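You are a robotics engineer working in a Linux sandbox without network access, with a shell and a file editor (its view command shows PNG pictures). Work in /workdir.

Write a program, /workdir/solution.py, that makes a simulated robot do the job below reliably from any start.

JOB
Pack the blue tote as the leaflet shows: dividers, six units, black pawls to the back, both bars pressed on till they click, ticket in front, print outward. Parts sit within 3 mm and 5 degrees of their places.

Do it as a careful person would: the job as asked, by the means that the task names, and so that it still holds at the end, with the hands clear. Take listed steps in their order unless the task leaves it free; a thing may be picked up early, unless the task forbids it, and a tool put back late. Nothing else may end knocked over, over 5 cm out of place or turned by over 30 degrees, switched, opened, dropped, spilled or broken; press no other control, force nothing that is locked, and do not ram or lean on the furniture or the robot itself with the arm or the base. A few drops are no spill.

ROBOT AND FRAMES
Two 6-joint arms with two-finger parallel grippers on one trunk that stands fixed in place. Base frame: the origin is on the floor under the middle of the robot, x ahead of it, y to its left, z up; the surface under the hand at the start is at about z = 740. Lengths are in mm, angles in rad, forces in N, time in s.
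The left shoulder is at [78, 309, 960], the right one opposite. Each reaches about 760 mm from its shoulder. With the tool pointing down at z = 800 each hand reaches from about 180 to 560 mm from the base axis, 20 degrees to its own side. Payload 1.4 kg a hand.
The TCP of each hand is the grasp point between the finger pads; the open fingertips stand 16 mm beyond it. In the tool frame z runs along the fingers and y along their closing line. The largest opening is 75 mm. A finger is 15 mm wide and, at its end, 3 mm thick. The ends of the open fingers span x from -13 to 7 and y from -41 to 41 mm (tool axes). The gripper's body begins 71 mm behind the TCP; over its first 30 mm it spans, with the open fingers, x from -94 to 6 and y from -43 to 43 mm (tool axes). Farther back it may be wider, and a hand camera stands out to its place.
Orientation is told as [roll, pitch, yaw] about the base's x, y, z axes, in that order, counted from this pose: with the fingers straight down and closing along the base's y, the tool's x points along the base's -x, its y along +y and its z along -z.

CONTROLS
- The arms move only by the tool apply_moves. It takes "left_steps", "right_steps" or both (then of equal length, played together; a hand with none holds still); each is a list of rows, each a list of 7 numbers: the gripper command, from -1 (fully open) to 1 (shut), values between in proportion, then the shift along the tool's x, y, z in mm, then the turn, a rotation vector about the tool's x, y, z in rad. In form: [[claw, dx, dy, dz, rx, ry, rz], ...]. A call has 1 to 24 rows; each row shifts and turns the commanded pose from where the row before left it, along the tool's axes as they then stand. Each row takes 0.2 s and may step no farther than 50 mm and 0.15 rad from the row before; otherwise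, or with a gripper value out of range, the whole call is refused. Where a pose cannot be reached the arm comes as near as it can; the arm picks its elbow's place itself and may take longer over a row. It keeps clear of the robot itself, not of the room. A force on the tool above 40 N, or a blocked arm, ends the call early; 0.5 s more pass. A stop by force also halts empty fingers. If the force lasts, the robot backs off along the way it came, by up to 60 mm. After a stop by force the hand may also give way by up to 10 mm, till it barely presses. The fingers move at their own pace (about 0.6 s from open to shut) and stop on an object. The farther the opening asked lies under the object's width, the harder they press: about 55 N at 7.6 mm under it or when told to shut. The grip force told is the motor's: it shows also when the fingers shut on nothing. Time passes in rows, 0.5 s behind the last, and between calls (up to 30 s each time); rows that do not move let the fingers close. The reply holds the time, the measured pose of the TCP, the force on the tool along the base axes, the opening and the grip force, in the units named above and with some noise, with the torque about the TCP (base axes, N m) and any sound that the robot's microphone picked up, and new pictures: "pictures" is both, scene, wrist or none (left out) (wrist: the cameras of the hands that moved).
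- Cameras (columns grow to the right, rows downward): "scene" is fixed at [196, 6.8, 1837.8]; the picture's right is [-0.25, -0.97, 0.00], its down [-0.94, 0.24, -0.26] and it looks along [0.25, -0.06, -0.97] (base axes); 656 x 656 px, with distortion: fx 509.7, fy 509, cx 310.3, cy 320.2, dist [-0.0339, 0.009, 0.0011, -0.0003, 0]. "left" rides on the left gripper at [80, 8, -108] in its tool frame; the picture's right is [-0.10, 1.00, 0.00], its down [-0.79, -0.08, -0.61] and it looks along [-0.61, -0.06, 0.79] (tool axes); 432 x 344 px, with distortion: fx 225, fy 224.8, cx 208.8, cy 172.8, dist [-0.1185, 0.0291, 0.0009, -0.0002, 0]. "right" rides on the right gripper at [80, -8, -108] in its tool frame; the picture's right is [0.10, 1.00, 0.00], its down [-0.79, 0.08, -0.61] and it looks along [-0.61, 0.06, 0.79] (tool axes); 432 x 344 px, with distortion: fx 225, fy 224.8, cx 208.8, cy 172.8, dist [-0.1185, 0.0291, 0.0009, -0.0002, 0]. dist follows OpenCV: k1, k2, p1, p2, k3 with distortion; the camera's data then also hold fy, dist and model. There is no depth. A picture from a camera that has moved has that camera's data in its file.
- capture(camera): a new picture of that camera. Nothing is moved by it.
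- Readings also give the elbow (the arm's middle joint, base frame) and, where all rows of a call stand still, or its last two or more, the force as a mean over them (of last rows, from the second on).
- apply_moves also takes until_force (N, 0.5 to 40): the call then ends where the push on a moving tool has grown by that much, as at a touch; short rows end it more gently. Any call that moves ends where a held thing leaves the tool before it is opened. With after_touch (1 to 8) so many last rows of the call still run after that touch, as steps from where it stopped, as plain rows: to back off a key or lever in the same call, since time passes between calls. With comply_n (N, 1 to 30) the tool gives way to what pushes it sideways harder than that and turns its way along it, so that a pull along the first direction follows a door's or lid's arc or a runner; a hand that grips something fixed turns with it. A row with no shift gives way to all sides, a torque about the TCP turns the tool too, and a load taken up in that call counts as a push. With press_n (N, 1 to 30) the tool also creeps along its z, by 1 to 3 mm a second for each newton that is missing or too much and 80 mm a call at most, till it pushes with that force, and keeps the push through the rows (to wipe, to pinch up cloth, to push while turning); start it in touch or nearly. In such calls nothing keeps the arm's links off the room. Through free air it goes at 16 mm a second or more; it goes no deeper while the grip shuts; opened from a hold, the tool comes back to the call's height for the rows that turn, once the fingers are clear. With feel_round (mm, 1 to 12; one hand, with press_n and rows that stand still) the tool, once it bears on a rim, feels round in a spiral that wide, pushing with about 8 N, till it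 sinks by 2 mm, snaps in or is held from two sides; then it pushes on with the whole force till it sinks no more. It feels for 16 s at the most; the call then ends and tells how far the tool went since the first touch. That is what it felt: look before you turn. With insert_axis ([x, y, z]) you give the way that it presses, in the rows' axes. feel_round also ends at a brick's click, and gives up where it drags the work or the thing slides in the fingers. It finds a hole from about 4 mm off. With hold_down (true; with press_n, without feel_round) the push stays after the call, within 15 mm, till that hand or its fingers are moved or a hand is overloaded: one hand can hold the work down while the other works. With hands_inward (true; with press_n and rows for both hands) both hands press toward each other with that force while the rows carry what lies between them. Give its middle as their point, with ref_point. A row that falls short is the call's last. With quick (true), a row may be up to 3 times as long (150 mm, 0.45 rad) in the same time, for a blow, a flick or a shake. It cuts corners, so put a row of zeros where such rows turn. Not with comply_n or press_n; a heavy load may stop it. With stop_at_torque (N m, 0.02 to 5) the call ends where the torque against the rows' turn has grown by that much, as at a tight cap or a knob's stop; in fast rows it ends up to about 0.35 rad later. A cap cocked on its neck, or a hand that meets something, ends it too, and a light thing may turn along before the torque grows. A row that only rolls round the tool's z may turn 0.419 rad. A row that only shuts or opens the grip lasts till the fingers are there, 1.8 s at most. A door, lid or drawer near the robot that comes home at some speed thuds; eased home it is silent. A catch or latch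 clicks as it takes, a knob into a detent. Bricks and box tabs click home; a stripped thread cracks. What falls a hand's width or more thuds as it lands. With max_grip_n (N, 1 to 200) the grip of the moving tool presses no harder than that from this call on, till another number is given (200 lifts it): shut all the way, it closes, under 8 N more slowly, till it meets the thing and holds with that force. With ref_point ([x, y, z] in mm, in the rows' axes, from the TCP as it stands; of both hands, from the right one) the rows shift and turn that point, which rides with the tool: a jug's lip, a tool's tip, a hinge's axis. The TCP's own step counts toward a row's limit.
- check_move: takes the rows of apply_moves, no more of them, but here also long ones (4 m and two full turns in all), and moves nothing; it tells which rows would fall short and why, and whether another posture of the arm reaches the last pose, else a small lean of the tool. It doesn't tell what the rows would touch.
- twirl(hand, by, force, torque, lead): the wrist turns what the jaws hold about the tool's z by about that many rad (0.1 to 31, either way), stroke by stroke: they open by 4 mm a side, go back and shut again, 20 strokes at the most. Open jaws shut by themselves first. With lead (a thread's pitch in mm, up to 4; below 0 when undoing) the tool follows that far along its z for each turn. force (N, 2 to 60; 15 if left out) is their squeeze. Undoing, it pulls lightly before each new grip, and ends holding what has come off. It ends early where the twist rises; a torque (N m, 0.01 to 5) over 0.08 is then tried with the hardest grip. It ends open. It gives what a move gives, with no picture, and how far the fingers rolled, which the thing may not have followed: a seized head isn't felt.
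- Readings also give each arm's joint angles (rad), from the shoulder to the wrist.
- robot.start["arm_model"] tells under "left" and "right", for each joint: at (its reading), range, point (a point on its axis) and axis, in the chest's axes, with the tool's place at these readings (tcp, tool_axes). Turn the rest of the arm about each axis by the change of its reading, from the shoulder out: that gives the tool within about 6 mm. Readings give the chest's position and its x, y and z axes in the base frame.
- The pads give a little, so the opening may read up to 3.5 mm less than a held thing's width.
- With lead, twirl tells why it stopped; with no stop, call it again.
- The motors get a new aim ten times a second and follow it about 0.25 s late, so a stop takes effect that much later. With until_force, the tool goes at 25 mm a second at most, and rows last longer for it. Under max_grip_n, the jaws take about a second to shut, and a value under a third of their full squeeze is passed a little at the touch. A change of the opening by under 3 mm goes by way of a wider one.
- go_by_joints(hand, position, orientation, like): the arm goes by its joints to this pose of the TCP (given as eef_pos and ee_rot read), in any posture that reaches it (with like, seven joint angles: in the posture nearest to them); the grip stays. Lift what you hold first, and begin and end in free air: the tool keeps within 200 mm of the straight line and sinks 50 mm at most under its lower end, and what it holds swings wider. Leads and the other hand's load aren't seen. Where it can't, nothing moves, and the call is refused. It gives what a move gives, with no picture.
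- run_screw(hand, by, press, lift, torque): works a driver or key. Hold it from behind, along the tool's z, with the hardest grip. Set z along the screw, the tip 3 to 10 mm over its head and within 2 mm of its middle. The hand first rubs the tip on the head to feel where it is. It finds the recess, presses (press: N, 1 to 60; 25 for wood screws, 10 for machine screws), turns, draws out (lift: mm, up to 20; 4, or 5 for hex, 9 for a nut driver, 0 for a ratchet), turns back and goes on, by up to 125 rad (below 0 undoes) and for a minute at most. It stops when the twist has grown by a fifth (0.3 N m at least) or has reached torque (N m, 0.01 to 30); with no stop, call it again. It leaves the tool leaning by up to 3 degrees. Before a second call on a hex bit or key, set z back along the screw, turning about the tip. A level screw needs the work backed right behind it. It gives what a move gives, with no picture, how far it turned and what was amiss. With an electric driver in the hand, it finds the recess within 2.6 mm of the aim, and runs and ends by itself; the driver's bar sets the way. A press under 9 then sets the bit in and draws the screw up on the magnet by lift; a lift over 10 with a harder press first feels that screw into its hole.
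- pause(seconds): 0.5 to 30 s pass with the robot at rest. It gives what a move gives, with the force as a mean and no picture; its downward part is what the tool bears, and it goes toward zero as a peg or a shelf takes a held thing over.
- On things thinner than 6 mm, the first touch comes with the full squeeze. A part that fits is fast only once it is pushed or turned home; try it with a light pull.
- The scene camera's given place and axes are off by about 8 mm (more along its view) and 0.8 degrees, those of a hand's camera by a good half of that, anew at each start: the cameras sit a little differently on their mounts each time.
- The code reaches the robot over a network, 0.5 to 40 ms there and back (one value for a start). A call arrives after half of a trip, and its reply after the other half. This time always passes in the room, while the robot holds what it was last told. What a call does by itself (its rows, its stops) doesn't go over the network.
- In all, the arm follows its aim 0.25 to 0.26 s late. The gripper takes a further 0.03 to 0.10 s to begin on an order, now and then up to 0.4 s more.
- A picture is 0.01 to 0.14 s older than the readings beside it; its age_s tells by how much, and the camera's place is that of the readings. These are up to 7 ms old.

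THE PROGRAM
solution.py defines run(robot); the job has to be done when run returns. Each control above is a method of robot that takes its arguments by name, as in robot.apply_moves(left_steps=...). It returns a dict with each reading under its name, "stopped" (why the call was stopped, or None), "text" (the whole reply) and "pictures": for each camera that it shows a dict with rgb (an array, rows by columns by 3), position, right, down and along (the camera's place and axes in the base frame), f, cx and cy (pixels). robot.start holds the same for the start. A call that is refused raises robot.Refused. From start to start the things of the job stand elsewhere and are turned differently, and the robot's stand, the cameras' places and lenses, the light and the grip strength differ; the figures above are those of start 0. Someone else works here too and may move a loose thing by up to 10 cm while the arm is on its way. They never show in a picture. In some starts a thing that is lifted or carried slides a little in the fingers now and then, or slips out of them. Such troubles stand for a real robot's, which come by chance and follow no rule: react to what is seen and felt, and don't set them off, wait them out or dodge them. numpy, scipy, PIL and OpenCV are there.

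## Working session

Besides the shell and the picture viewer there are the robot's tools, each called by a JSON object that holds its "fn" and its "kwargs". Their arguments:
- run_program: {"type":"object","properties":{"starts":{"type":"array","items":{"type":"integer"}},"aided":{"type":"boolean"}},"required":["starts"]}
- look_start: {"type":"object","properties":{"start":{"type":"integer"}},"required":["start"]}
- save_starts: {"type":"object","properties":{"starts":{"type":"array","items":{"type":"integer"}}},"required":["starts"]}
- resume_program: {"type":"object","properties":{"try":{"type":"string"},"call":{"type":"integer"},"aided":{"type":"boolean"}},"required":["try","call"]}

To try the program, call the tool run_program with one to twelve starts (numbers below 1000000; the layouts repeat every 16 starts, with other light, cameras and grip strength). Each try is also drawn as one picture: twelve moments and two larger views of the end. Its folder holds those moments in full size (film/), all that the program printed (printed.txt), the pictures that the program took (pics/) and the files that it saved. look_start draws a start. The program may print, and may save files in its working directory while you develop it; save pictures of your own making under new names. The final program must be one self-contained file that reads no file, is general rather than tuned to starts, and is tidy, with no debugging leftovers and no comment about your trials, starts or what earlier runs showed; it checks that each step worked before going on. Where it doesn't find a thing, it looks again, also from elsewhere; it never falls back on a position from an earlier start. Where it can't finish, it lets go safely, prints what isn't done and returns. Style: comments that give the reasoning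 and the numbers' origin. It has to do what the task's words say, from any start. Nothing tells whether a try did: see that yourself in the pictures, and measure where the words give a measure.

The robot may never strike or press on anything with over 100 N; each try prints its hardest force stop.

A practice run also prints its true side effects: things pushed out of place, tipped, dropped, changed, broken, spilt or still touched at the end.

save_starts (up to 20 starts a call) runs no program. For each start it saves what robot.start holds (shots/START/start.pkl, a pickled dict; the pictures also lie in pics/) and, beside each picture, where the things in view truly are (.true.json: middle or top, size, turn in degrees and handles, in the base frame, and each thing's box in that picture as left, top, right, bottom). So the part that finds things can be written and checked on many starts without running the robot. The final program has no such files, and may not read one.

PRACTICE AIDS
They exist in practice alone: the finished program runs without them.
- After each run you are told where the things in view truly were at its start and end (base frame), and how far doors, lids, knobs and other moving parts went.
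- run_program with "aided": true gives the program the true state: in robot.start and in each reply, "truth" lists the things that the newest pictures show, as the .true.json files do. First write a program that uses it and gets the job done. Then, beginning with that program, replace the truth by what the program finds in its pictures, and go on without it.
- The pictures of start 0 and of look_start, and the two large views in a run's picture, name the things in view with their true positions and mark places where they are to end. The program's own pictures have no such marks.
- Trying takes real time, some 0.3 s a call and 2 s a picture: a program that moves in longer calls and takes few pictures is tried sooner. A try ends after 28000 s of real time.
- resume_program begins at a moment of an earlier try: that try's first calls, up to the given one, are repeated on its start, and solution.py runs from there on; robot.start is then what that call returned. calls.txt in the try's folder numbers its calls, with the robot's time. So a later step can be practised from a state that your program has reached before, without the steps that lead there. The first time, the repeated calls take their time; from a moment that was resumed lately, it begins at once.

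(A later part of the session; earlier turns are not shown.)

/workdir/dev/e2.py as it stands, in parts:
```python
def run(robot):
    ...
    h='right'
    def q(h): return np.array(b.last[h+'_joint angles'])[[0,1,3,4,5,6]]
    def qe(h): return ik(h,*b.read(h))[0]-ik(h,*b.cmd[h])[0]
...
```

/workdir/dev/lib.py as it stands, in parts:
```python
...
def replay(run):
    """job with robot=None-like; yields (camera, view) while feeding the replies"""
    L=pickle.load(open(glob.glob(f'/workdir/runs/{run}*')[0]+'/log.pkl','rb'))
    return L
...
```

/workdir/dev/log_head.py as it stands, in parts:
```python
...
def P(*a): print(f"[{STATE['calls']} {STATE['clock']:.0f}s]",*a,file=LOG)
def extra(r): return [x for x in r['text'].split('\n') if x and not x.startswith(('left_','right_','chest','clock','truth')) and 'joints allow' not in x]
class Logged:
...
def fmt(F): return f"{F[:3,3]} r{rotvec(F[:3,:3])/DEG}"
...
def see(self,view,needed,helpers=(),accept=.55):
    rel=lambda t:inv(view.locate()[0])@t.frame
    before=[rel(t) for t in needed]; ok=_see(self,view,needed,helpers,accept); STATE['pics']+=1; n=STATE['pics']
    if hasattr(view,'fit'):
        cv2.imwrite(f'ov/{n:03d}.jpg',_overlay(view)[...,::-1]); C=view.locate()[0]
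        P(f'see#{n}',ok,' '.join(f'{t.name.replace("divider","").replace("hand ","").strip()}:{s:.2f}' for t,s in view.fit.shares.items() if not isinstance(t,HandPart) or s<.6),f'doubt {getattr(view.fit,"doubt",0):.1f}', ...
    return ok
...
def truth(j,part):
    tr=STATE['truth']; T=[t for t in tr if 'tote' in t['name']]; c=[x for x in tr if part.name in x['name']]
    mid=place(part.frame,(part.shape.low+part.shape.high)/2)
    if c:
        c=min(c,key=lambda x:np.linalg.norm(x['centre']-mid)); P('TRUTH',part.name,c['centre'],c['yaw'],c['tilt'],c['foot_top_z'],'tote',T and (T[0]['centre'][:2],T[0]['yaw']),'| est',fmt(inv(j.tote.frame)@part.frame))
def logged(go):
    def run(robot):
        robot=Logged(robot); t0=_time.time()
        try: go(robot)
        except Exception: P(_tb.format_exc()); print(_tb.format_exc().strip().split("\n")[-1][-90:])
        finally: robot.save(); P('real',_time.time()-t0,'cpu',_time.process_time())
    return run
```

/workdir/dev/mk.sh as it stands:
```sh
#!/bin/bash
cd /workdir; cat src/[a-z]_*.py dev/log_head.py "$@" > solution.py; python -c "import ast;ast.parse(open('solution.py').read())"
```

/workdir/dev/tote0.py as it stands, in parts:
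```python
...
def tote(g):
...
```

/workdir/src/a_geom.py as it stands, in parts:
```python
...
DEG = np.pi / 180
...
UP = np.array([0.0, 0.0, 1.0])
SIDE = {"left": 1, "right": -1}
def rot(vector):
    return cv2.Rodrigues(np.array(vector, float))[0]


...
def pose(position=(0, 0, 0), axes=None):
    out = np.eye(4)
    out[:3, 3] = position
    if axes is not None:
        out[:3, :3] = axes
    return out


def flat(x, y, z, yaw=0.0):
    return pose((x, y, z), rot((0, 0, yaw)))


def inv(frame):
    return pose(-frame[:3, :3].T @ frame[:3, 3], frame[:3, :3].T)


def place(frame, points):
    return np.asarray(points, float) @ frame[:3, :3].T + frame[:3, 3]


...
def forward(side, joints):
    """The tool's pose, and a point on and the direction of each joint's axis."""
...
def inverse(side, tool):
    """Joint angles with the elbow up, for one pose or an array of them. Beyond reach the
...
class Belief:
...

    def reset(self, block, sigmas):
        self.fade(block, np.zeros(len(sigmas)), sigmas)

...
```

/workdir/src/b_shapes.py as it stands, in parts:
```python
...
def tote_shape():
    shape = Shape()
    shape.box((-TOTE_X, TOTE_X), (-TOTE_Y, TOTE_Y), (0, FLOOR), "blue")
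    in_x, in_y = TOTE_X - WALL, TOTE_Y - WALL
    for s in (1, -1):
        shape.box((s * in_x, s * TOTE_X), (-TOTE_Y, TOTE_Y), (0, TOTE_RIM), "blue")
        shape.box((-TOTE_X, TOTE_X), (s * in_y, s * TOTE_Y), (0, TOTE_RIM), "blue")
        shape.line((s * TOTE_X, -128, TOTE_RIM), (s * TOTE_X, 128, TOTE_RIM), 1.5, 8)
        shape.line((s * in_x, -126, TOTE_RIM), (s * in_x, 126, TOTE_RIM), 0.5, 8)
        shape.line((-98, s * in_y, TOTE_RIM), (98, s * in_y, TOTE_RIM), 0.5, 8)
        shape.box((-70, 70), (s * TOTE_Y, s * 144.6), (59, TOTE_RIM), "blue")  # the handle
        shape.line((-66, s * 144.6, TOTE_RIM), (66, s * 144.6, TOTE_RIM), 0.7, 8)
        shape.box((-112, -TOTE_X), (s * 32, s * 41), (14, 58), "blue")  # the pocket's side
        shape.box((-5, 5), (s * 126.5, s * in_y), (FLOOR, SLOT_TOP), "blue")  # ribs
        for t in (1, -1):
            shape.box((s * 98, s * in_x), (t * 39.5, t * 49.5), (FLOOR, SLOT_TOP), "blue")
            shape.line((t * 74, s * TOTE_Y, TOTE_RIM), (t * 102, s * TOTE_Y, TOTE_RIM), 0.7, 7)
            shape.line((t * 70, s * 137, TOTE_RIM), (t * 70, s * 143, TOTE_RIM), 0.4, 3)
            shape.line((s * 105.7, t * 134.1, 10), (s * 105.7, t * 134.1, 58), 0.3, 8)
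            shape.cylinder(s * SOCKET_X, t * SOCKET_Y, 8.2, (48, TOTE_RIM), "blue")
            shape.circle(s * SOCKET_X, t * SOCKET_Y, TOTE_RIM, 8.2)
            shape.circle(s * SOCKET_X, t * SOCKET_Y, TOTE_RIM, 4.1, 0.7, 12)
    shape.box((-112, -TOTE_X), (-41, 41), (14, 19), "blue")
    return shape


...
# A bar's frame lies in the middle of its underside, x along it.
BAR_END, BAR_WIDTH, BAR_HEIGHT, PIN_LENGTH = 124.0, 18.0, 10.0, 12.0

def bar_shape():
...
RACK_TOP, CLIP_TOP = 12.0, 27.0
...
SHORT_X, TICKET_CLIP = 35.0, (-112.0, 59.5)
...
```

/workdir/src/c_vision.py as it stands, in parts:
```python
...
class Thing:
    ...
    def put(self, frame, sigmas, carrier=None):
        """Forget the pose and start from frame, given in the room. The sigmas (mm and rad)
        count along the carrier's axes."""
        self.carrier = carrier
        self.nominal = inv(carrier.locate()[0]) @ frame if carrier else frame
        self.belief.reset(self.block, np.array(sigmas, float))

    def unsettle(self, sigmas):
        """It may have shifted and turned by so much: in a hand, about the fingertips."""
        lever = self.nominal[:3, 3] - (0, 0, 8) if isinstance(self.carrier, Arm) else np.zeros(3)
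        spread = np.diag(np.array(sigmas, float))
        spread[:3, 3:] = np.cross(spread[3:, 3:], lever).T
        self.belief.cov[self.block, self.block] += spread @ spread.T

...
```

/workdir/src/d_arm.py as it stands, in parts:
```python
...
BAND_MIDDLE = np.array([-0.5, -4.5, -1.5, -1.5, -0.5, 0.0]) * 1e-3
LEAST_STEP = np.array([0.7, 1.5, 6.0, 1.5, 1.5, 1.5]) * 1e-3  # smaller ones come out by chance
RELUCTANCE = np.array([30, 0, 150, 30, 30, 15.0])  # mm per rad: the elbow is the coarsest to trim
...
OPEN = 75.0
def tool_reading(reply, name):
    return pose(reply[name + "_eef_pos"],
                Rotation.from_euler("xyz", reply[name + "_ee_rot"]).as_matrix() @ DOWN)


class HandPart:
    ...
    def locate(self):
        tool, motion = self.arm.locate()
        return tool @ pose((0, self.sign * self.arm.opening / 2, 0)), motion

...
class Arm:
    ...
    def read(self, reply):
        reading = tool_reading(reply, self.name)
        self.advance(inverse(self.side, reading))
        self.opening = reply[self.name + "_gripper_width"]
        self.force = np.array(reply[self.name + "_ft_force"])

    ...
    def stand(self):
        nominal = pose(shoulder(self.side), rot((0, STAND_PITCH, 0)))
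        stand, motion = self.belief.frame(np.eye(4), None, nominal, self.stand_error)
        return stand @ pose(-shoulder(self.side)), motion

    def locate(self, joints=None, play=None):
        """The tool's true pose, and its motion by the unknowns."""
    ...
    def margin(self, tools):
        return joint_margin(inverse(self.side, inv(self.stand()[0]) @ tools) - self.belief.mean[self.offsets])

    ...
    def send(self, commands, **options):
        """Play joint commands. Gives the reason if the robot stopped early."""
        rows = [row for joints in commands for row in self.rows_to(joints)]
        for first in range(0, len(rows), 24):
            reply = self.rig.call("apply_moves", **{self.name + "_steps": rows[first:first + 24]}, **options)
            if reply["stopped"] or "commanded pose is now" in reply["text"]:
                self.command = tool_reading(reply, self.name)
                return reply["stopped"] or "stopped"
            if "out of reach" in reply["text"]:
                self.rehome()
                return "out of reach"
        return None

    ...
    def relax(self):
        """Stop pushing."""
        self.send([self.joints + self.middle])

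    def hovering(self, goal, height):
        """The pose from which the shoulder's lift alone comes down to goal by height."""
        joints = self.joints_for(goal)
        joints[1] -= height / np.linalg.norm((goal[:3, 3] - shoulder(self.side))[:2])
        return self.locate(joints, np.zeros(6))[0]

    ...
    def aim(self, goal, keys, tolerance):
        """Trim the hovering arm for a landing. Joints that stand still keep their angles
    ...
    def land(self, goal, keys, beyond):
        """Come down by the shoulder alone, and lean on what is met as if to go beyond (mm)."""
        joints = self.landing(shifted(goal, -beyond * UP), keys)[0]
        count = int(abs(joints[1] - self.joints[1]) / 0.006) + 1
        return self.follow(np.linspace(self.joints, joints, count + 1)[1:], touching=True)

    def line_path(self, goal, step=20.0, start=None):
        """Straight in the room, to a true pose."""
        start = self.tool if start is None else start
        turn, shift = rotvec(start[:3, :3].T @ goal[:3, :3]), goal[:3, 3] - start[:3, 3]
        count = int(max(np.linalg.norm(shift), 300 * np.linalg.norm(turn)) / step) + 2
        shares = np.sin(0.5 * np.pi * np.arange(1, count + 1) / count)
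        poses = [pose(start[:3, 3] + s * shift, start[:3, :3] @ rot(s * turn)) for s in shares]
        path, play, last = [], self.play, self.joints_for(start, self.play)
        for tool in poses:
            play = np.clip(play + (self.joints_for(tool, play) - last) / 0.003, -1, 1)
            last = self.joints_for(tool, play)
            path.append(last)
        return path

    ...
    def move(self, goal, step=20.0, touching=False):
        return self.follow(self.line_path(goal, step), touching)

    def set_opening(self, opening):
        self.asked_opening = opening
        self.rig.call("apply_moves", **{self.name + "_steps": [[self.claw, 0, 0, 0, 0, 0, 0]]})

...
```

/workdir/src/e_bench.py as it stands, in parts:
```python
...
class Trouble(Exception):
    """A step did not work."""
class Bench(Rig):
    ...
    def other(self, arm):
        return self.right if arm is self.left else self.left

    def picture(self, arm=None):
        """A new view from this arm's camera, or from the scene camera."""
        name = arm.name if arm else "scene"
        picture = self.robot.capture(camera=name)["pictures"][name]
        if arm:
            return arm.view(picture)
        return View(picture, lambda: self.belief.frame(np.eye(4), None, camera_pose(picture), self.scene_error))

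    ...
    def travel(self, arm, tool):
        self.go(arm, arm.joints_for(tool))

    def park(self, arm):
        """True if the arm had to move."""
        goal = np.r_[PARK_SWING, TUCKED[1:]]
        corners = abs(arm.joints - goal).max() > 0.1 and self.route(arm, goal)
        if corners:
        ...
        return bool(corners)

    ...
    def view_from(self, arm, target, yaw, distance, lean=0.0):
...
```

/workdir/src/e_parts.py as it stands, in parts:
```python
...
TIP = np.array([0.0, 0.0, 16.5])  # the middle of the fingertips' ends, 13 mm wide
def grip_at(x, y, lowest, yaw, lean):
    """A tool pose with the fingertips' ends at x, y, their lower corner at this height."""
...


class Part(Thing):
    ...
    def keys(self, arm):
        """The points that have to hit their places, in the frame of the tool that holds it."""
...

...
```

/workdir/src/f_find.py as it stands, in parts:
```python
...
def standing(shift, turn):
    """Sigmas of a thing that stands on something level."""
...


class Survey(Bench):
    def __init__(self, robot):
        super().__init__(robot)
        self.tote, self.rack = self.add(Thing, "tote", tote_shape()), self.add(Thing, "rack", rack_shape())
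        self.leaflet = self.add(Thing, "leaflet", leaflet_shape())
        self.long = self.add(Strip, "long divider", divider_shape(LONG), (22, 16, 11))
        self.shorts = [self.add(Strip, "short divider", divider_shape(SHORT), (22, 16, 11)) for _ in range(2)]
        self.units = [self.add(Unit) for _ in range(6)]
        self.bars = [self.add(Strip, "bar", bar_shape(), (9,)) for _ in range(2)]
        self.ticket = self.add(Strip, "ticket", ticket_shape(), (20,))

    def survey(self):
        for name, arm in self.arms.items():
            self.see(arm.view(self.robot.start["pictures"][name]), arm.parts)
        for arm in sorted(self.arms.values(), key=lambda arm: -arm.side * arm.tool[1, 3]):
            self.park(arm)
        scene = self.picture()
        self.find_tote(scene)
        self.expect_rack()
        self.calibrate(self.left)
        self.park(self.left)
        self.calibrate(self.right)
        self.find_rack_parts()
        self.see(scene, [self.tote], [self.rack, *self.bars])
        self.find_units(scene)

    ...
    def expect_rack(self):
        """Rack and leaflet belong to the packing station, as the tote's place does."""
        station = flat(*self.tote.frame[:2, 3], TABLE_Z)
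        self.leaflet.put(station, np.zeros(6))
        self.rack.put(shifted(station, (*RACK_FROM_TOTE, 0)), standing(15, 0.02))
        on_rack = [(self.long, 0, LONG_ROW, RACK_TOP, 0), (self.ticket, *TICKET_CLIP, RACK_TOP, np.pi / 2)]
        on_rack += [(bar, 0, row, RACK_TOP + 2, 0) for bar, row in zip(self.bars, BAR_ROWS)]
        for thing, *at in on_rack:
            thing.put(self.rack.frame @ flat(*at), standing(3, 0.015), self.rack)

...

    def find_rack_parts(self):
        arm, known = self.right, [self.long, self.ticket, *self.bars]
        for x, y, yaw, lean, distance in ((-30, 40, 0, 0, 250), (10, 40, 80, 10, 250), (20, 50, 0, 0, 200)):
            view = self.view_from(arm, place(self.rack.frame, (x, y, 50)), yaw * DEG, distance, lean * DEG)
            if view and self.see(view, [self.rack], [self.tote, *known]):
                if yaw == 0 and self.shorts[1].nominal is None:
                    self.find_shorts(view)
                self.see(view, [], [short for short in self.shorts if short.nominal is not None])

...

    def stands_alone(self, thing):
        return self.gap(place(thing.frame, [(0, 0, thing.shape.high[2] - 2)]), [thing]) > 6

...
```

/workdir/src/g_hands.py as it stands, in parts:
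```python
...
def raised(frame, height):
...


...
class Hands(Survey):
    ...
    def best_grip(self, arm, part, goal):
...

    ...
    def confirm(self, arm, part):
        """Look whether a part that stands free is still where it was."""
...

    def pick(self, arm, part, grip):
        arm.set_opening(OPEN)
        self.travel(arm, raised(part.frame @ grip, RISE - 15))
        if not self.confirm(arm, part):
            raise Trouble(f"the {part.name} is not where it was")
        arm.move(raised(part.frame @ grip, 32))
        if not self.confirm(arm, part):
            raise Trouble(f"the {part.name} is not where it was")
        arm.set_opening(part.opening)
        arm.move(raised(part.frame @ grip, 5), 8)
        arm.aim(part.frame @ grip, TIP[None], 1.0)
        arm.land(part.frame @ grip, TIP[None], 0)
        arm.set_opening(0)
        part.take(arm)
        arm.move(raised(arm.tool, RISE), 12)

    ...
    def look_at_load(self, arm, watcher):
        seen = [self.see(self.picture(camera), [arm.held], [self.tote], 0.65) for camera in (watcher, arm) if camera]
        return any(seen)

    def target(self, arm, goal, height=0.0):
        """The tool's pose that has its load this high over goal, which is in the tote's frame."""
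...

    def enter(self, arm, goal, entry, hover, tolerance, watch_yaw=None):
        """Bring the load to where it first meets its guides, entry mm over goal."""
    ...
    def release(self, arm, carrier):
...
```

```bash
cd /workdir; python - <<'E'
p='src/b_shapes.py'; s=open(p).read()
s=s.replace("124.0, 18.0, 10.0, 12.0","124.0, 18.0, 12.0, 10.0")
s=s.replace("(s * 32, s * 41), (14, 58)","(s * 32, s * 41), (10, 58)").replace("(-41, 41), (14, 19)","(-41, 41), (10, 19)")
open(p,'w').write(s)
p='src/f_find.py'; s=open(p).read()
s=s.replace("RACK_TOP + 2, 0)","RACK_TOP, 0)").replace("bar_shape(), (9,))","bar_shape(), (9.5,))")
s=s.replace('''        self.find_rack_parts()
        self.see(scene, [self.tote], [self.rack, *self.bars])
''','''        self.find_rack_parts(scene)
''')
a=s.index('    def find_rack_parts('); b=s.index('    def stands_alone(')
s=s[:a]+'''    def find_rack_parts(self, scene):
        """The scene picture gives the rack roughly, by its yellow bars. A view along the
        dividers tells their rows, one from the side how far along they stand."""
        self.see(scene, [self.tote], self.bars)
        arm, known = self.right, [self.long, self.ticket, *self.bars]
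        for x, yaw, lean in ((-30, 0, 0), (10, 80, 10), (10, 10, 0), (0, 60, 10)):
            view = self.view_from(arm, place(self.rack.frame, (x, 45, 50)), yaw * DEG, 250, lean * DEG)
            if view:
                self.rack.unsettle(standing(2, 0.004))
                self.see(view, [], [self.rack, self.tote, *known])
                places = [self.rack.frame @ flat(SHORT_X - 10, y, RACK_TOP) for y in np.arange(16, 100, 7)]
                for short in self.shorts:
                    if short.nominal is None:
                        self.choose(view, short, places, [10, 4, 0.3, 0.004, 0.002, 0.035], self.rack)
                    else:
                        short.unsettle([8, 0.5, 0, 0, 0, 0.005])
                        self.see(view, [short])
            if yaw > 45 and all(short.nominal is not None for short in self.shorts):
                break

    def choose(self, view, thing, frames, sigmas, carrier=None):
        """Of several guesses, keep the one that ends best on the picture's edges, but not on
        those of another thing."""
        before, ends = self.belief.copy(), []
        for frame in frames:
            thing.put(frame, sigmas, carrier)
            if self.stands_alone(thing) and self.see(view, [thing], accept=0.62) and self.stands_alone(thing):
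                ends.append((view.fit.rating, thing.nominal, self.belief.copy()))
            self.belief.restore(before)
        _, thing.nominal, state = max(ends, key=lambda end: end[0], default=(0, None, before))
        self.belief.restore(state)
        return bool(ends)

'''+s[b:]
open(p,'w').write(s)
p='src/a_geom.py'; s=open(p).read()
s=s.replace('''    def reset(self, block, sigmas):''','''    def copy(self):
        return self.mean.copy(), self.cov.copy()

    def restore(self, state):
        self.mean, self.cov = (part.copy() for part in state)

    def reset(self, block, sigmas):''')
open(p,'w').write(s)
p='src/d_arm.py'; s=open(p).read()
s=s.replace('''    def line_path(''','''    def push(self, point, force):
        """Bear down on point with this force (N). Each joint is led by the twist of its own
        spring: a command that merely lies deeper would bend the soft wrist and push sideways."""
        twists = self.locate()[1][:, self.offsets].T
        torques = -1e-3 * force * (twists[:, :3] + np.cross(twists[:, 3:], point))[:, 2]
        lead = torques / STIFFNESS + self.friction * np.clip(torques / STIFFNESS / self.friction, -1, 1)
        return self.send([self.joints + self.middle + share * lead for share in (0.5, 0.8, 1, 1, 1)])

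    def line_path(''')
s=s.replace("LEAST_STEP =","STIFFNESS = np.array([80, 80, 80, 10, 10, 10.0])  # N m per rad\nLEAST_STEP =")
open(p,'w').write(s)
p='src/g_hands.py'; s=open(p).read()
s=s.replace('''        arm.move(raised(part.frame @ grip, 32))
        if not self.confirm(arm, part):
            raise Trouble(f"the {part.name} is not where it was")
        arm.set_opening(part.opening)
''','''        arm.set_opening(part.opening)
        arm.move(raised(part.frame @ grip, 32))
        self.confirm(arm, part)
''')
s=s.replace('''        seen = [self.see(self.picture(camera), [arm.held], [self.tote], 0.65) for camera in (watcher, arm) if camera]
        return any(seen)''','''        for camera in (watcher, arm):
            if camera:
                self.see(self.picture(camera), [], [arm.held, self.tote], 0.62)''')
open(p,'w').write(s)
E
cat > dev/e9.py <<'E'
def plan(j,arm,part,goals):
    opts=[(*j.best_grip(arm,part,j.tote.frame@g),g) for g in goals]
    cost,grip,goal=min(opts,key=lambda o:o[0]); P('PLAN',part.name,round(cost,1),place(grip,TIP),round(np.arcsin(-grip[2,0])/DEG)); return grip,goal
def go(robot):
    j=Hands(robot); j.survey(); arm=j.right
    for s in j.shorts+[j.long,j.ticket]+j.bars: P(s.name,fmt(place(s.frame,(0,0,0))[:,None]*0+0) if 0 else fmt(s.frame))
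    for part,y in zip(j.bars[::-1],(-89,89)):
        grip,goal=plan(j,arm,part,[flat(0,y,64),flat(0,y,64,np.pi)])
        j.pick(arm,part,grip); P('width',arm.opening)
        w=j.enter(arm,goal,9,8,0.6,-80*DEG); truth(j,part)
        arm.land(j.target(arm,goal,9),part.keys(arm),3)
        arm.move(j.target(arm,goal,-3),4,True); j.look_at_load(arm,w); truth(j,part)
        j.release(arm,j.tote); truth(j,part)
        a=j.left if y>0 else j.right; j.park(j.other(a)); a.set_opening(0)
        for x in ((105,-105) if y<0 else (0,)):
            p=place(j.tote.frame,(x,y,76))
            tools=np.array([grip_at(*p,yaw*DEG,lean*DEG) for lean in range(0,50,5) for yaw in (0,-15*a.side,-30*a.side)])
            T=tools[np.argmax(np.minimum(a.margin(tools),a.margin(pose(30*UP)@tools))>0.1)]; P('tool',T[:3,2])
            j.travel(a,raised(T,35)); a.move(a.hovering(T,8)); j.see(j.picture(a),[j.tote]); a.aim(T,TIP[None],1.5); a.land(T,TIP[None],2)
            for n in (3,6,9,12,15,19):
                j.heard=''; a.push(p,n); j.picture(a); P('push',n,a.force,'tip',place(inv(j.tote.frame)@a.tool,TIP),'lag',1e3*(inverse(a.side,a.command)-a.joints)); truth(j,part)
                if 'snap' in j.heard: break
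            a.relax(); a.move(raised(a.tool,35)); j.picture(a); truth(j,part)
        a.set_opening(OPEN)
    j.park(j.right); j.park(j.left)
run=logged(go)
E
dev/mk.sh dev/e9.py
```

```text
(no output)
```

{"fn": "run_program", "kwargs": {"starts": [7], "aided": true}}

```text
start 7: the program ran to its end; ended at 291 s after 169 calls; force stops 0; side effects: none; picture: runs/012_start7/film.png
truly, at the start (base frame, mm): long divider middle [540.0, -253.0, 777.0], turned 0.0 degrees; short divider middle [555.0, -186.0, 777.0], turned 1.0 degrees; short divider middle [569.0, -229.0, 777.0], turned 2.0 degrees; finished ratchet unit middle [447.0, 226.0, 767.0], turned 6.0 degrees; finished ratchet unit middle [443.0, 342.0, 767.0], turned -7.0 degrees; finished ratchet unit middle [568.0, 229.0, 767.0], turned -178.0 degrees; finished ratchet unit middle [575.0, 363.0, 767.0], turned 0.0 degrees; finished ratchet unit middle [714.0, 240.0, 767.0], turned 1.0 degrees; finished ratchet unit middle [710.0, 358.0, 767.0], turned 169.0 degrees; lot ticket middle [428.0, -198.0, 789.0], turned -90.0 degrees; yellow stacking bar middle [540.0, -291.0, 753.0], turned -90.0 degrees; yellow stacking bar middle [540.0, -331.0, 753.0], turned -90.0 degrees; folded blue t-shirt middle [419.0, 603.0, 769.0], turned -89.0 degrees; folded blue t-shirt middle [426.0, 606.0, 749.0], turned -91.0 degrees; jack board middle [404.0, -717.0, 755.0], turned -90.0 degrees; jack board middle [470.0, -717.0, 755.0], turned -90.0 degrees
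truly, at the end (base frame, mm): long divider middle [540.0, -253.0, 777.0], turned 0.0 degrees; short divider middle [555.0, -186.0, 777.0], turned 1.0 degrees; short divider middle [569.0, -229.0, 777.0], turned 2.0 degrees; finished ratchet unit middle [447.0, 226.0, 767.0], turned 6.0 degrees; finished ratchet unit middle [443.0, 342.0, 767.0], turned -7.0 degrees; finished ratchet unit middle [568.0, 229.0, 767.0], turned -178.0 degrees; finished ratchet unit middle [575.0, 363.0, 767.0], turned 0.0 degrees; finished ratchet unit middle [714.0, 240.0, 767.0], turned 1.0 degrees; finished ratchet unit middle [710.0, 358.0, 767.0], turned 169.0 degrees; lot ticket middle [428.0, -198.0, 789.0], turned -90.0 degrees; yellow stacking bar middle [548.0, -289.0, 763.0], turned -90.0 degrees; yellow stacking bar middle [550.0, -64.0, 806.0], turned -91.0 degrees; folded blue t-shirt middle [419.0, 603.0, 769.0], turned -89.0 degrees; folded blue t-shirt middle [426.0, 606.0, 749.0], turned -91.0 degrees; jack board middle [404.0, -717.0, 755.0], turned -90.0 degrees; jack board middle [470.0, -717.0, 755.0], turned -90.0 degrees
```

```bash
cd /workdir; sed -n '20,$p' runs/012_start7/log.txt | grep -v 'unit\|short:' | cut -c1-170 | sed 's/ r\[[^]]*\]//' | head -90
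```

```text
[26 66s] see#20 True  doubt 0.2 [ 0.  0. -0.]
[26 66s] see#21 True tote:0.77 bar:0.84 bar:0.83 doubt 7.0 [ 0.1 -0.  -0.4]
[28 70s] see#22 True rack:0.83 tote:0.80 long:0.82 bar:0.83 bar:0.86 doubt 3.4
[31 85s] see#45 True rack:0.97 long:0.85 ticket:0.78 bar:0.87 bar:1.00 doubt 3.4
[31 85s] short divider [ 568.1 -226.   752.3]
[31 85s] short divider [ 554.2 -183.   752.2]
[31 85s] long divider [ 538.9 -250.4  752.2]
[31 85s] ticket [ 426.3 -194.2  752.1]
[31 85s] bar [ 539.  -288.6  752.1]
[31 85s] bar [ 539.  -328.5  752.2]
[31 85s] PLAN bar 0.7 [-20.    0.    4.7] 20
[34 100s] see#54 True bar:1.00 tote:0.82 rack:1.00 doubt 1.9 [0.3 0.4 0.2]
[36 103s]   move right by [  1.6  -2.1 -29.8] err [-0.7  0.4 -0.8] F [-1.9 -0.2 -0.3] 
[37 103s] see#55 True bar:1.00 tote:0.55 rack:1.00 doubt 1.9 [0.3 0.6 0.2]
[38 105s]   move right by [  0.9   0.2 -25.6] err [ 0.4 -0.5  0. ] F [-0.7  0.   0. ] 
[39 106s]   aim True in 1: 1.9 -> [ 0.3  0.3 -0.   0.  -0.2 -0. ]
[40 108s]   land 0 err [ 0.3 -0.5  1.4] F [-0.7 -0.3 -0.3] 
[42 112s]   move right by [ 0.  0. 78.] err [-3.2  0.2 -4.4] F [ 1.   0.4 -0.8] 
[42 112s] width 17.0
[46 124s] see#56 True bar:0.93 tote:0.68 doubt 4.2
[47 124s] see#57 True bar:0.87 tote:0.85 doubt 1.7
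[48 126s]   move right by [  5.4   0.4 -15.3] err [-1.2 -0.7 -1.4] F [-0.5 -0.1 -1.1] 
[49 126s] see#58 True bar:0.77 tote:0.69 doubt 0.5
[50 126s] see#59 True bar:1.00 tote:0.79 doubt 1.2
[51 128s]   aim True in 1: 2.3 -> [ 0.1  0.5  0.   0.1  0.4 -0.   0.  -0.1  0. ]
[51 128s] TRUTH bar [553.0, -75.0, 821.0] -90.0 1 [809.0, 833.0] tote ([552.0, 15.0], -90.0) | est [  1.6 -88.6  80. ]
[52 130s]   land 3 err [-0.2 -0.7 -0.5 -0.2 -0.5 -0.1] F [ 2.2  1.6 -0.2] 
[53 132s]   move right by [  0.2   0.5 -11.8] err [0.5 0.2 3.6] F [0.6 1.5 2.2] 
[54 132s] see#60 True bar:0.90 doubt 0.5
[55 132s] see#61 True bar:1.00 tote:0.77 doubt 1.0
[55 132s] TRUTH bar [552.0, -74.0, 806.0] -90.0 0 [795.0, 818.0] tote ([552.0, 15.0], -90.0) | est [  0.8 -88.9  64.9]
[58 137s]   move right by [ 0.  0. 50.] err [0.  0.4 0.8] F [-1.6 -0.2 -0.7] 
[60 138s] see#62 True bar:1.00 tote:0.84 doubt 2.4 [-0.1  0.3 -0.6]
[60 138s] TRUTH bar [552.0, -74.0, 806.0] -90.0 0 [795.0, 817.0] tote ([552.0, 15.0], -90.0) | est [  0.8 -88.7  64.4]
[63 147s] tool [ 0.6  0.2 -0.8]
[65 151s]   move right by [  0.6   1.2 -31.1] err [-0.  -0.6 -1.1] F [-3.7 -1.8 -1. ] 
[66 151s] see#63 True tote:0.71 doubt 1.8 [-0.5  1.3 -0.1]
[67 152s]   aim True in 1: 1.9 -> [-0.6  0.9 -0.   0.1 -0.1 -0. ]
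[68 154s]   land 2 err [-0.2 -2.1  2. ] F [-3.3 -2.4 -0.1] 
[70 156s] push 3 [4.8 1.5 7.9] tip [102.9 -91.5  79.3] lag [ 1.4 43.4 18.1 61.4 -1.1  2.1]
[70 156s] TRUTH bar [552.0, -74.0, 806.0] -90.0 1 [794.0, 819.0] tote ([552.0, 15.0], -90.0) | est [  0.8 -88.8  64.4]
[72 157s] push 6 [ 2.8  0.9 11.9] tip [101.8 -91.   77.6] lag [  0.5  81.   38.  109.2  -5.8   0.2]
[72 157s] TRUTH bar [552.0, -74.0, 806.0] -90.0 1 [794.0, 819.0] tote ([552.0, 15.0], -90.0) | est [  0.8 -88.8  64.4]
[73 159s]   robot: stops so far: 1 | stopped in row 5 (right hand): the arm was blocked (hand on something outside); the commanded pose is now the measured one
[74 159s] push 9 [-2.6  0.   4.7] tip [103.5 -90.5  80.5] lag [ 0.9  2.6 -8.3  7.4  1.4  1.2]
[74 159s] TRUTH bar [552.0, -74.0, 806.0] -90.0 1 [794.0, 819.0] tote ([552.0, 15.0], -90.0) | est [  0.8 -88.8  64.4]
[75 161s]   robot: stops so far: 2 | stopped in row 6 (right hand): the arm was blocked (hand on something outside); the commanded pose is now the measured one
[76 161s] push 12 [-0.9 -0.4  5.1] tip [103.  -90.5  80. ] lag [ 0.7  1.3 -5.   4.3 -0.1  1.1]
[76 161s] TRUTH bar [553.0, -74.0, 806.0] -90.0 1 [794.0, 819.0] tote ([552.0, 15.0], -90.0) | est [  0.8 -88.8  64.4]
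[77 164s]   robot: stops so far: 3 | stopped in row 7 (right hand): the arm was blocked (hand on something outside); the commanded pose is now the measured one
[78 164s] push 15 [-2.4 -0.1  4.2] tip [103.  -90.4  80. ] lag [ 0.9  1.4 -5.4  4.7 -0.3  0.7]
[78 164s] TRUTH bar [553.0, -74.0, 806.0] -90.0 1 [794.0, 819.0] tote ([552.0, 15.0], -90.0) | est [  0.8 -88.8  64.4]
[79 166s]   robot: stops so far: 4 | stopped in row 8 (right hand): the arm was blocked (hand on something outside); the commanded pose is now the measured one
[80 166s] push 19 [-4.5 -0.8  3.2] tip [102.9 -90.4  79.9] lag [ 0.8  0.5 -3.6  4.   0.4  0.3]
[80 166s] TRUTH bar [553.0, -74.0, 806.0] -90.0 1 [794.0, 819.0] tote ([552.0, 15.0], -90.0) | est [  0.8 -88.8  64.4]
[81 167s]   robot: stops so far: 4
[82 169s]   robot: stops so far: 4
[82 169s]   move right by [ 0.  0. 35.] err [-1.2 -0.6 -2.3] F [3.2 0.5 1.1] 
[83 169s] TRUTH bar [552.0, -74.0, 806.0] -90.0 0 [795.0, 817.0] tote ([552.0, 15.0], -90.0) | est [  0.8 -88.8  64.4]
[83 169s] tool [ 0.  0. -1.]
[84 172s]   robot: stops so far: 4
[85 174s]   robot: stops so far: 4
[85 174s]   move right by [  7.6   3.1 -22. ] err [-6.2 -3.4 -2.7] F [2.3 1.1 0. ] 
[86 174s] see#64 True tote:0.75 doubt 1.0 [0.1 0.6 0.4]
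[87 176s]   robot: stops so far: 4
[88 177s]   robot: stops so far: 4
[89 178s]   robot: stops so far: 4
[89 178s]   aim True in 3: 6.3 -> [-0.4  0.2 -0.  -0.1 -0.   0.1]
[90 180s]   robot: stops so far: 4
[90 180s]   land 2 err [-0.8 -0.4  1.3] F [-2.7 -0.5  1.1] 
[91 182s]   robot: stops so far: 4
[92 182s] push 3 [0.6 0.7 4.1] tip [-105.7  -89.4   76.9] lag [  0.2  12.3  21.4 -46.   17.7   5.1]
[92 182s] TRUTH bar [552.0, -74.0, 806.0] -90.0 1 [794.0, 819.0] tote ([552.0, 15.0], -90.0) | est [  0.8 -88.8  64.4]
[93 183s]   robot: stops so far: 4
[94 183s] push 6 [ 4.   1.5 11.2] tip [-105.9  -89.7   75.8] lag [  0.9  44.1  34.7 -66.1  30.8   4.6]
[94 183s] TRUTH bar [552.0, -74.0, 806.0] -90.0 1 [794.0, 819.0] tote ([552.0, 15.0], -90.0) | est [  0.8 -88.8  64.4]
[95 185s]   robot: stops so far: 4
[96 185s] push 9 [ 3.6  1.  16.8] tip [-106.   -89.4   74.9] lag [  0.9  66.   54.5 -79.9  43.1   4.4]
[96 185s] TRUTH bar [552.0, -74.0, 806.0] -90.0 1 [794.0, 819.0] tote ([552.0, 15.0], -90.0) | est [  0.8 -88.8  64.4]
[97 186s]   robot: stops so far: 4
[98 186s] push 12 [ 3.   2.5 19.9] tip [-106.1  -89.4   74.5] lag [  1.7  84.1  61.6 -91.4  50.6   4.4]
[98 186s] TRUTH bar [552.0, -74.0, 806.0] -90.0 1 [794.0, 819.0] tote ([552.0, 15.0], -90.0) | est [  0.8 -88.8  64.4]
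[99 188s]   robot: stops so far: 4
[100 188s] push 15 [ 3.2  0.8 22.4] tip [-107.5  -90.    72.9] lag [  2.  105.9  53.9 -93.9  56.3   4.9]
[100 188s] TRUTH bar [552.0, -74.0, 806.0] -90.0 1 [794.0, 819.0] tote ([552.0, 15.0], -90.0) | est [  0.8 -88.8  64.4]
[101 189s]   robot: stops so far: 4
[102 189s] push 19 [ 4.   1.1 26.9] tip [-107.9  -90.5   72. ] lag [   2.8  129.8   63.6 -102.9   63.6    4.6]
[102 189s] TRUTH bar [552.0, -74.0, 806.0] -90.0 1 [794.0, 819.0] tote ([552.0, 15.0], -90.0) | est [  0.8 -88.8  64.4]
[103 190s]   robot: stops so far: 4
[104 192s]   robot: stops so far: 4
```

```bash
cd /workdir; sed -i "s/'chest','clock','truth'))/'chest','clock','truth','stops so far'))/" dev/log_head.py; sed -n '/^\[104 /,$p' runs/012_start7/log.txt | grep -v 'unit\|short:\|so far: [0-9]*$\|TRUTH' | cut -c1-150 | sed 's/ r\[[^]]*\]//' | head -40; grep TRUTH runs/012_start7/log.txt | sed -n '16,19p;24,26p' | cut -c1-110
```

```text
[104 192s]   move right by [ 0.  0. 35.] err [-3.  -1.9 -1.3] F [ 3.4  0.9 -0.4] 
[106 193s] PLAN bar 4.8 [-100.     0.     6.2] 35
[110 202s] see#65 True bar:0.89 tote:0.92 rack:0.97 doubt 2.2 [0.4 1.1 1.1]
[112 204s]   move right by [ 11.3   4.7 -23.5] err [-10.1  -2.6  -4.2] F [ 0.4 -0.5 -1.1] 
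[113 204s] see#66 True bar:0.94 rack:0.94 doubt 1.8 [0.5 0.4 0.5]
[114 207s]   move right by [ 10.4   3.2 -22.2] err [-7.6 -0.8 -2.7] F [-0.9 -0.3 -1.2] 
[118 212s]   aim True in 4: 9.2 -> [ 0.2  0.3 -0.  -0.  -0.1 -0.1]
[119 214s]   land 0 err [ 0.1 -0.1  0.2] F [-0.7  0.  -1.5] 
[121 217s]   robot: stops so far: 4 | stopped in row 8 (right hand): the held thing left the tool; the commanded pose is now the measured one
[121 217s]   move right by [ 0.  0. 78.] err [5.3 0.4 6.5] F [-0.4  0.8  1. ] stopped in row 8 (right hand): the held thing left the
[121 217s] width 0.2
[126 231s] see#67 True tote:0.80 doubt 0.9
[127 231s] see#68 True tote:0.86 doubt 1.1
[128 234s]   move right by [  1.7   0.9 -14.8] err [ 2.8 -0.7 -5.8] F [-2.7 -4.4 -1.2] 
[129 234s] see#69 True tote:0.79 doubt 0.3
[130 234s] see#70 True tote:0.78 doubt 0.7
[134 241s]   aim True in 4: 3.8 -> [ 0.3 -0.5 -0.2  0.3 -0.2  0.2 -0.1  0.2 -0.1]
[135 242s]   land 3 err [-0.7 -1.6 -6.2 -0.7 -1.6 -6. ] F [-2.2 -3.2 -0.6] 
[136 244s]   move right by [ 0.6  1.5 -6. ] err [-0.7 -1.   2.2] F [-1.  -0.2  2.1] 
[137 244s] see#71 True tote:0.80 doubt 0.3
[138 244s] see#72 True tote:0.72 doubt 0.7
[141 250s]   move right by [ 0.  0. 50.] err [ 0.1 -0.  -1.2] F [-0.7 -2.6 -0.1] 
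[143 251s] see#73 False bar:0.19 tote:0.81 doubt 2.6 [ 0.  0. -0.]
[146 261s] tool [ 0.3  0.  -1. ]
[149 270s]   move left by [ -4.6  -1.5 -31.2] err [-0.6  1.6 -6.5] F [ 7.  -2.9  0.3] 
[150 270s] see#74 True tote:0.86 doubt 1.4 [ 1.5 -0.1  1.5]
[150 270s]   aim True in 0: 1.0 -> [ 0.2 -1.  -0.  -0.3 -0.3 -0. ]
[151 271s]   land 2 err [ 5.3 -1.   4.5] F [-5.3  1.8 -1.3] 
[153 272s] push 3 [-7.5  2.8 -0.5] tip [ 3.7 89.2 79.1] lag [  2.9   8.   40.4 -13.8  -6.6   2.3]
[155 274s] push 6 [-0.5  0.5  0.9] tip [-2.3 91.4 64.2] lag [ 1.8 14.7 48.6 -2.8 -5.9  1.3]
[157 276s] push 9 [ 0.8 -0.2  0.6] tip [-17.3  96.9  38.3] lag [ 0.9 21.7 36.7 -0.7 -7.7  1.7]
[159 277s] push 12 [-1.2 -0.1  4.2] tip [-34.8 104.2   5. ] lag [ 3.  13.  65.6 -4.5 -9.1  2. ]
[161 279s] push 15 [ 3.5 -0.6 14. ] tip [-35.7 104.4   2.9] lag [ 3.2 90.8 88.7  0.9 -9.7  0.5]
[163 280s] push 19 [ 3.  -1.7 20.9] tip [-36.8 105.    1.2] lag [  4.8 127.4  80.8  18.4 -10.5  -0.2]
[165 283s]   move left by [ 0.  0. 35.] err [ 2.8 -0.6  2.8] F [-0.5  0.1 -1. ] 
[169 291s] real 358.9878830909729 cpu 42.956338055
[102 189s] TRUTH bar [552.0, -74.0, 806.0] -90.0 1 [794.0, 819.0] tote ([552.0, 15.0], -90.0) | est [  0.8 -88
[105 192s] TRUTH bar [552.0, -74.0, 806.0] -90.0 0 [795.0, 817.0] tote ([552.0, 15.0], -90.0) | est [  0.8 -88
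[134 241s] TRUTH bar [552.0, -74.0, 806.0] -90.0 0 [795.0, 817.0] tote ([552.0, 15.0], -90.0) | est [-0.  89.8
[138 244s] TRUTH bar [552.0, -74.0, 806.0] -90.0 0 [795.0, 817.0] tote ([552.0, 15.0], -90.0) | est [-0.7 88.1
[159 277s] TRUTH bar [552.0, -74.0, 806.0] -90.0 0 [795.0, 817.0] tote ([552.0, 15.0], -90.0) | est [-0.7 88.1
[161 279s] TRUTH bar [552.0, -74.0, 806.0] -90.0 0 [795.0, 817.0] tote ([552.0, 15.0], -90.0) | est [-0.7 88.1
[163 280s] TRUTH bar [552.0, -74.0, 806.0] -90.0 0 [795.0, 817.0] tote ([552.0, 15.0], -90.0) | est [-0.7 88.1
```

```bash
cd /workdir/dev; cat > t.py <<'E'
from lib import *
np.set_printoptions(precision=0,suppress=True,linewidth=170)
L=replay('012_start7'); cmd={n:tool_reading(L[0][2],n) for n in SIDE}
for i,(n,k,r) in enumerate(L):
    if n!='apply_moves': continue
    for a in SIDE:
        for row in k.get(a+'_steps',[]): cmd[a]=cmd[a]@pose(row[1:4],rot(row[4:]))
        if a+'_steps' in k:
            T=tool_reading(r,a); q=inverse(SIDE[a],T); _,p,d=forward(SIDE[a],q)
            F=np.array(r[a+'_ft_force']); M=np.array(r[a+'_moment']); qr=np.delete(r[a+'_joint angles'],2)
            tau=-((np.cross(d,T[:3,3]-p)@F)*1e-3+d@M); lag=inverse(SIDE[a],cmd[a])-q
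            if r['stopped']: cmd[a]=T
            if (a=='left' and (i<14 or 140<i<156)) or (a=='right' and (62<i<73 or 81<i<91)): print(i,a[0],'q3 %.2f'%q[2],'q-qr',1e3*(q-qr)[1:4],'lag',1e3*lag[1:4],'tau/kp',1e3*(tau/STIFFNESS)[1:4],'d',1e3*(lag-tau/STIFFNESS)[1:4])
E
python t.py
```

```text
1 l q3 1.75 q-qr [ 0. -1.  1.] lag [ 0. -2.  1.] tau/kp [ 0.  1. 10.] d [-0. -4. -9.]
4 l q3 0.61 q-qr [ 2. -3.  2.] lag [-16.  39. -23.] tau/kp [ 5.  7. 55.] d [-20.  32. -78.]
6 l q3 1.00 q-qr [ 1. -2.  3.] lag [-17.   3. -10.] tau/kp [  1.  13. 117.] d [ -18.  -11. -126.]
8 l q3 0.85 q-qr [-1.  2. -0.] lag [23. -8. 16.] tau/kp [ -18.  -27. -174.] d [ 41.  20. 190.]
9 l q3 0.85 q-qr [-0.  1.  1.] lag [-3.  8. -7.] tau/kp [ 1.  0. -1.] d [-4.  8. -6.]
11 l q3 1.71 q-qr [-0.  0.  1.] lag [-10.   7. -11.] tau/kp [-1.  5. 34.] d [ -9.   2. -45.]
13 l q3 1.74 q-qr [0. 0. 0.] lag [-25.  19.  16.] tau/kp [-1.  9. 77.] d [-24.  10. -61.]
63 r q3 0.91 q-qr [-0. -0.  1.] lag [-1. -9. -0.] tau/kp [ -1.  -3. -17.] d [ 0. -6. 17.]
64 r q3 0.72 q-qr [ 2. -2.  0.] lag [ 10. -21.  11.] tau/kp [-1.  2. 18.] d [ 11. -23.  -7.]
65 r q3 0.79 q-qr [ 2. -3.  2.] lag [ -6.   4. -10.] tau/kp [-13. -16. -93.] d [ 7. 20. 82.]
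67 r q3 0.80 q-qr [ 1. -1.  0.] lag [-2. -1. -5.] tau/kp [-4. -2. -5.] d [ 2.  1. -0.]
68 r q3 0.81 q-qr [-0. -1.  1.] lag [ 11. -15.  -2.] tau/kp [ -7. -12. -84.] d [18. -3. 82.]
69 r q3 0.81 q-qr [ 0. -1.  1.] lag [43. 20. 59.] tau/kp [ 67.  51. 197.] d [ -24.  -31. -139.]
71 r q3 0.83 q-qr [-0.  1. -1.] lag [ 81.  39. 108.] tau/kp [ 95.  64. 204.] d [-14. -25. -96.]
82 r q3 0.72 q-qr [ 1. -3.  1.] lag [-28.  45. -49.] tau/kp [12. 13. 79.] d [ -39.   32. -127.]
84 r q3 0.87 q-qr [ 3. -4.  3.] lag [-30.  14. -35.] tau/kp [-10. -12. -63.] d [-19.  27.  28.]
85 r q3 0.99 q-qr [ 1. -1.  1.] lag [-25.   7. -39.] tau/kp [ 4.  9. 59.] d [-29.  -1. -98.]
87 r q3 0.98 q-qr [ 2. -1.  1.] lag [-22.  12. -38.] tau/kp [ 7.  9. 50.] d [-29.   2. -88.]
88 r q3 0.98 q-qr [ 3. -3.  1.] lag [-21.   8. -23.] tau/kp [ 5.  7. 41.] d [-26.   1. -64.]
89 r q3 0.99 q-qr [-1. -1. -0.] lag [-18.   4. -24.] tau/kp [ 3.  3. 15.] d [-21.   1. -39.]
90 r q3 0.99 q-qr [-0.  3. -1.] lag [ -7.  -2. -23.] tau/kp [  2.  -6. -63.] d [-9.  3. 40.]
146 l q3 0.90 q-qr [0. 0. 1.] lag [-11.  35. -18.] tau/kp [-1.  1. 14.] d [-11.  34. -32.]
147 l q3 0.49 q-qr [ 0.  2. -1.] lag [-12.  81. -64.] tau/kp [  -9.  -18. -175.] d [ -2.  99. 111.]
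148 l q3 0.47 q-qr [ 4. -8.  5.] lag [-54. 111. -55.] tau/kp [-2. -1.  6.] d [-52. 112. -62.]
149 l q3 0.72 q-qr [-2.  3. -3.] lag [-41.  36. -31.] tau/kp [ 13.  23. 174.] d [ -54.   13. -206.]
151 l q3 0.70 q-qr [ 1. -1. -0.] lag [-21.  38. -17.] tau/kp [ -16.  -21. -134.] d [ -5.  59. 117.]
152 l q3 0.69 q-qr [ 3. -7.  4.] lag [  4.  47. -18.] tau/kp [ -15.  -25. -188.] d [ 19.  72. 170.]
154 l q3 0.70 q-qr [-1. -0.  0.] lag [12. 53. -5.] tau/kp [ 5.  2. -9.] d [ 7. 51.  4.]
```

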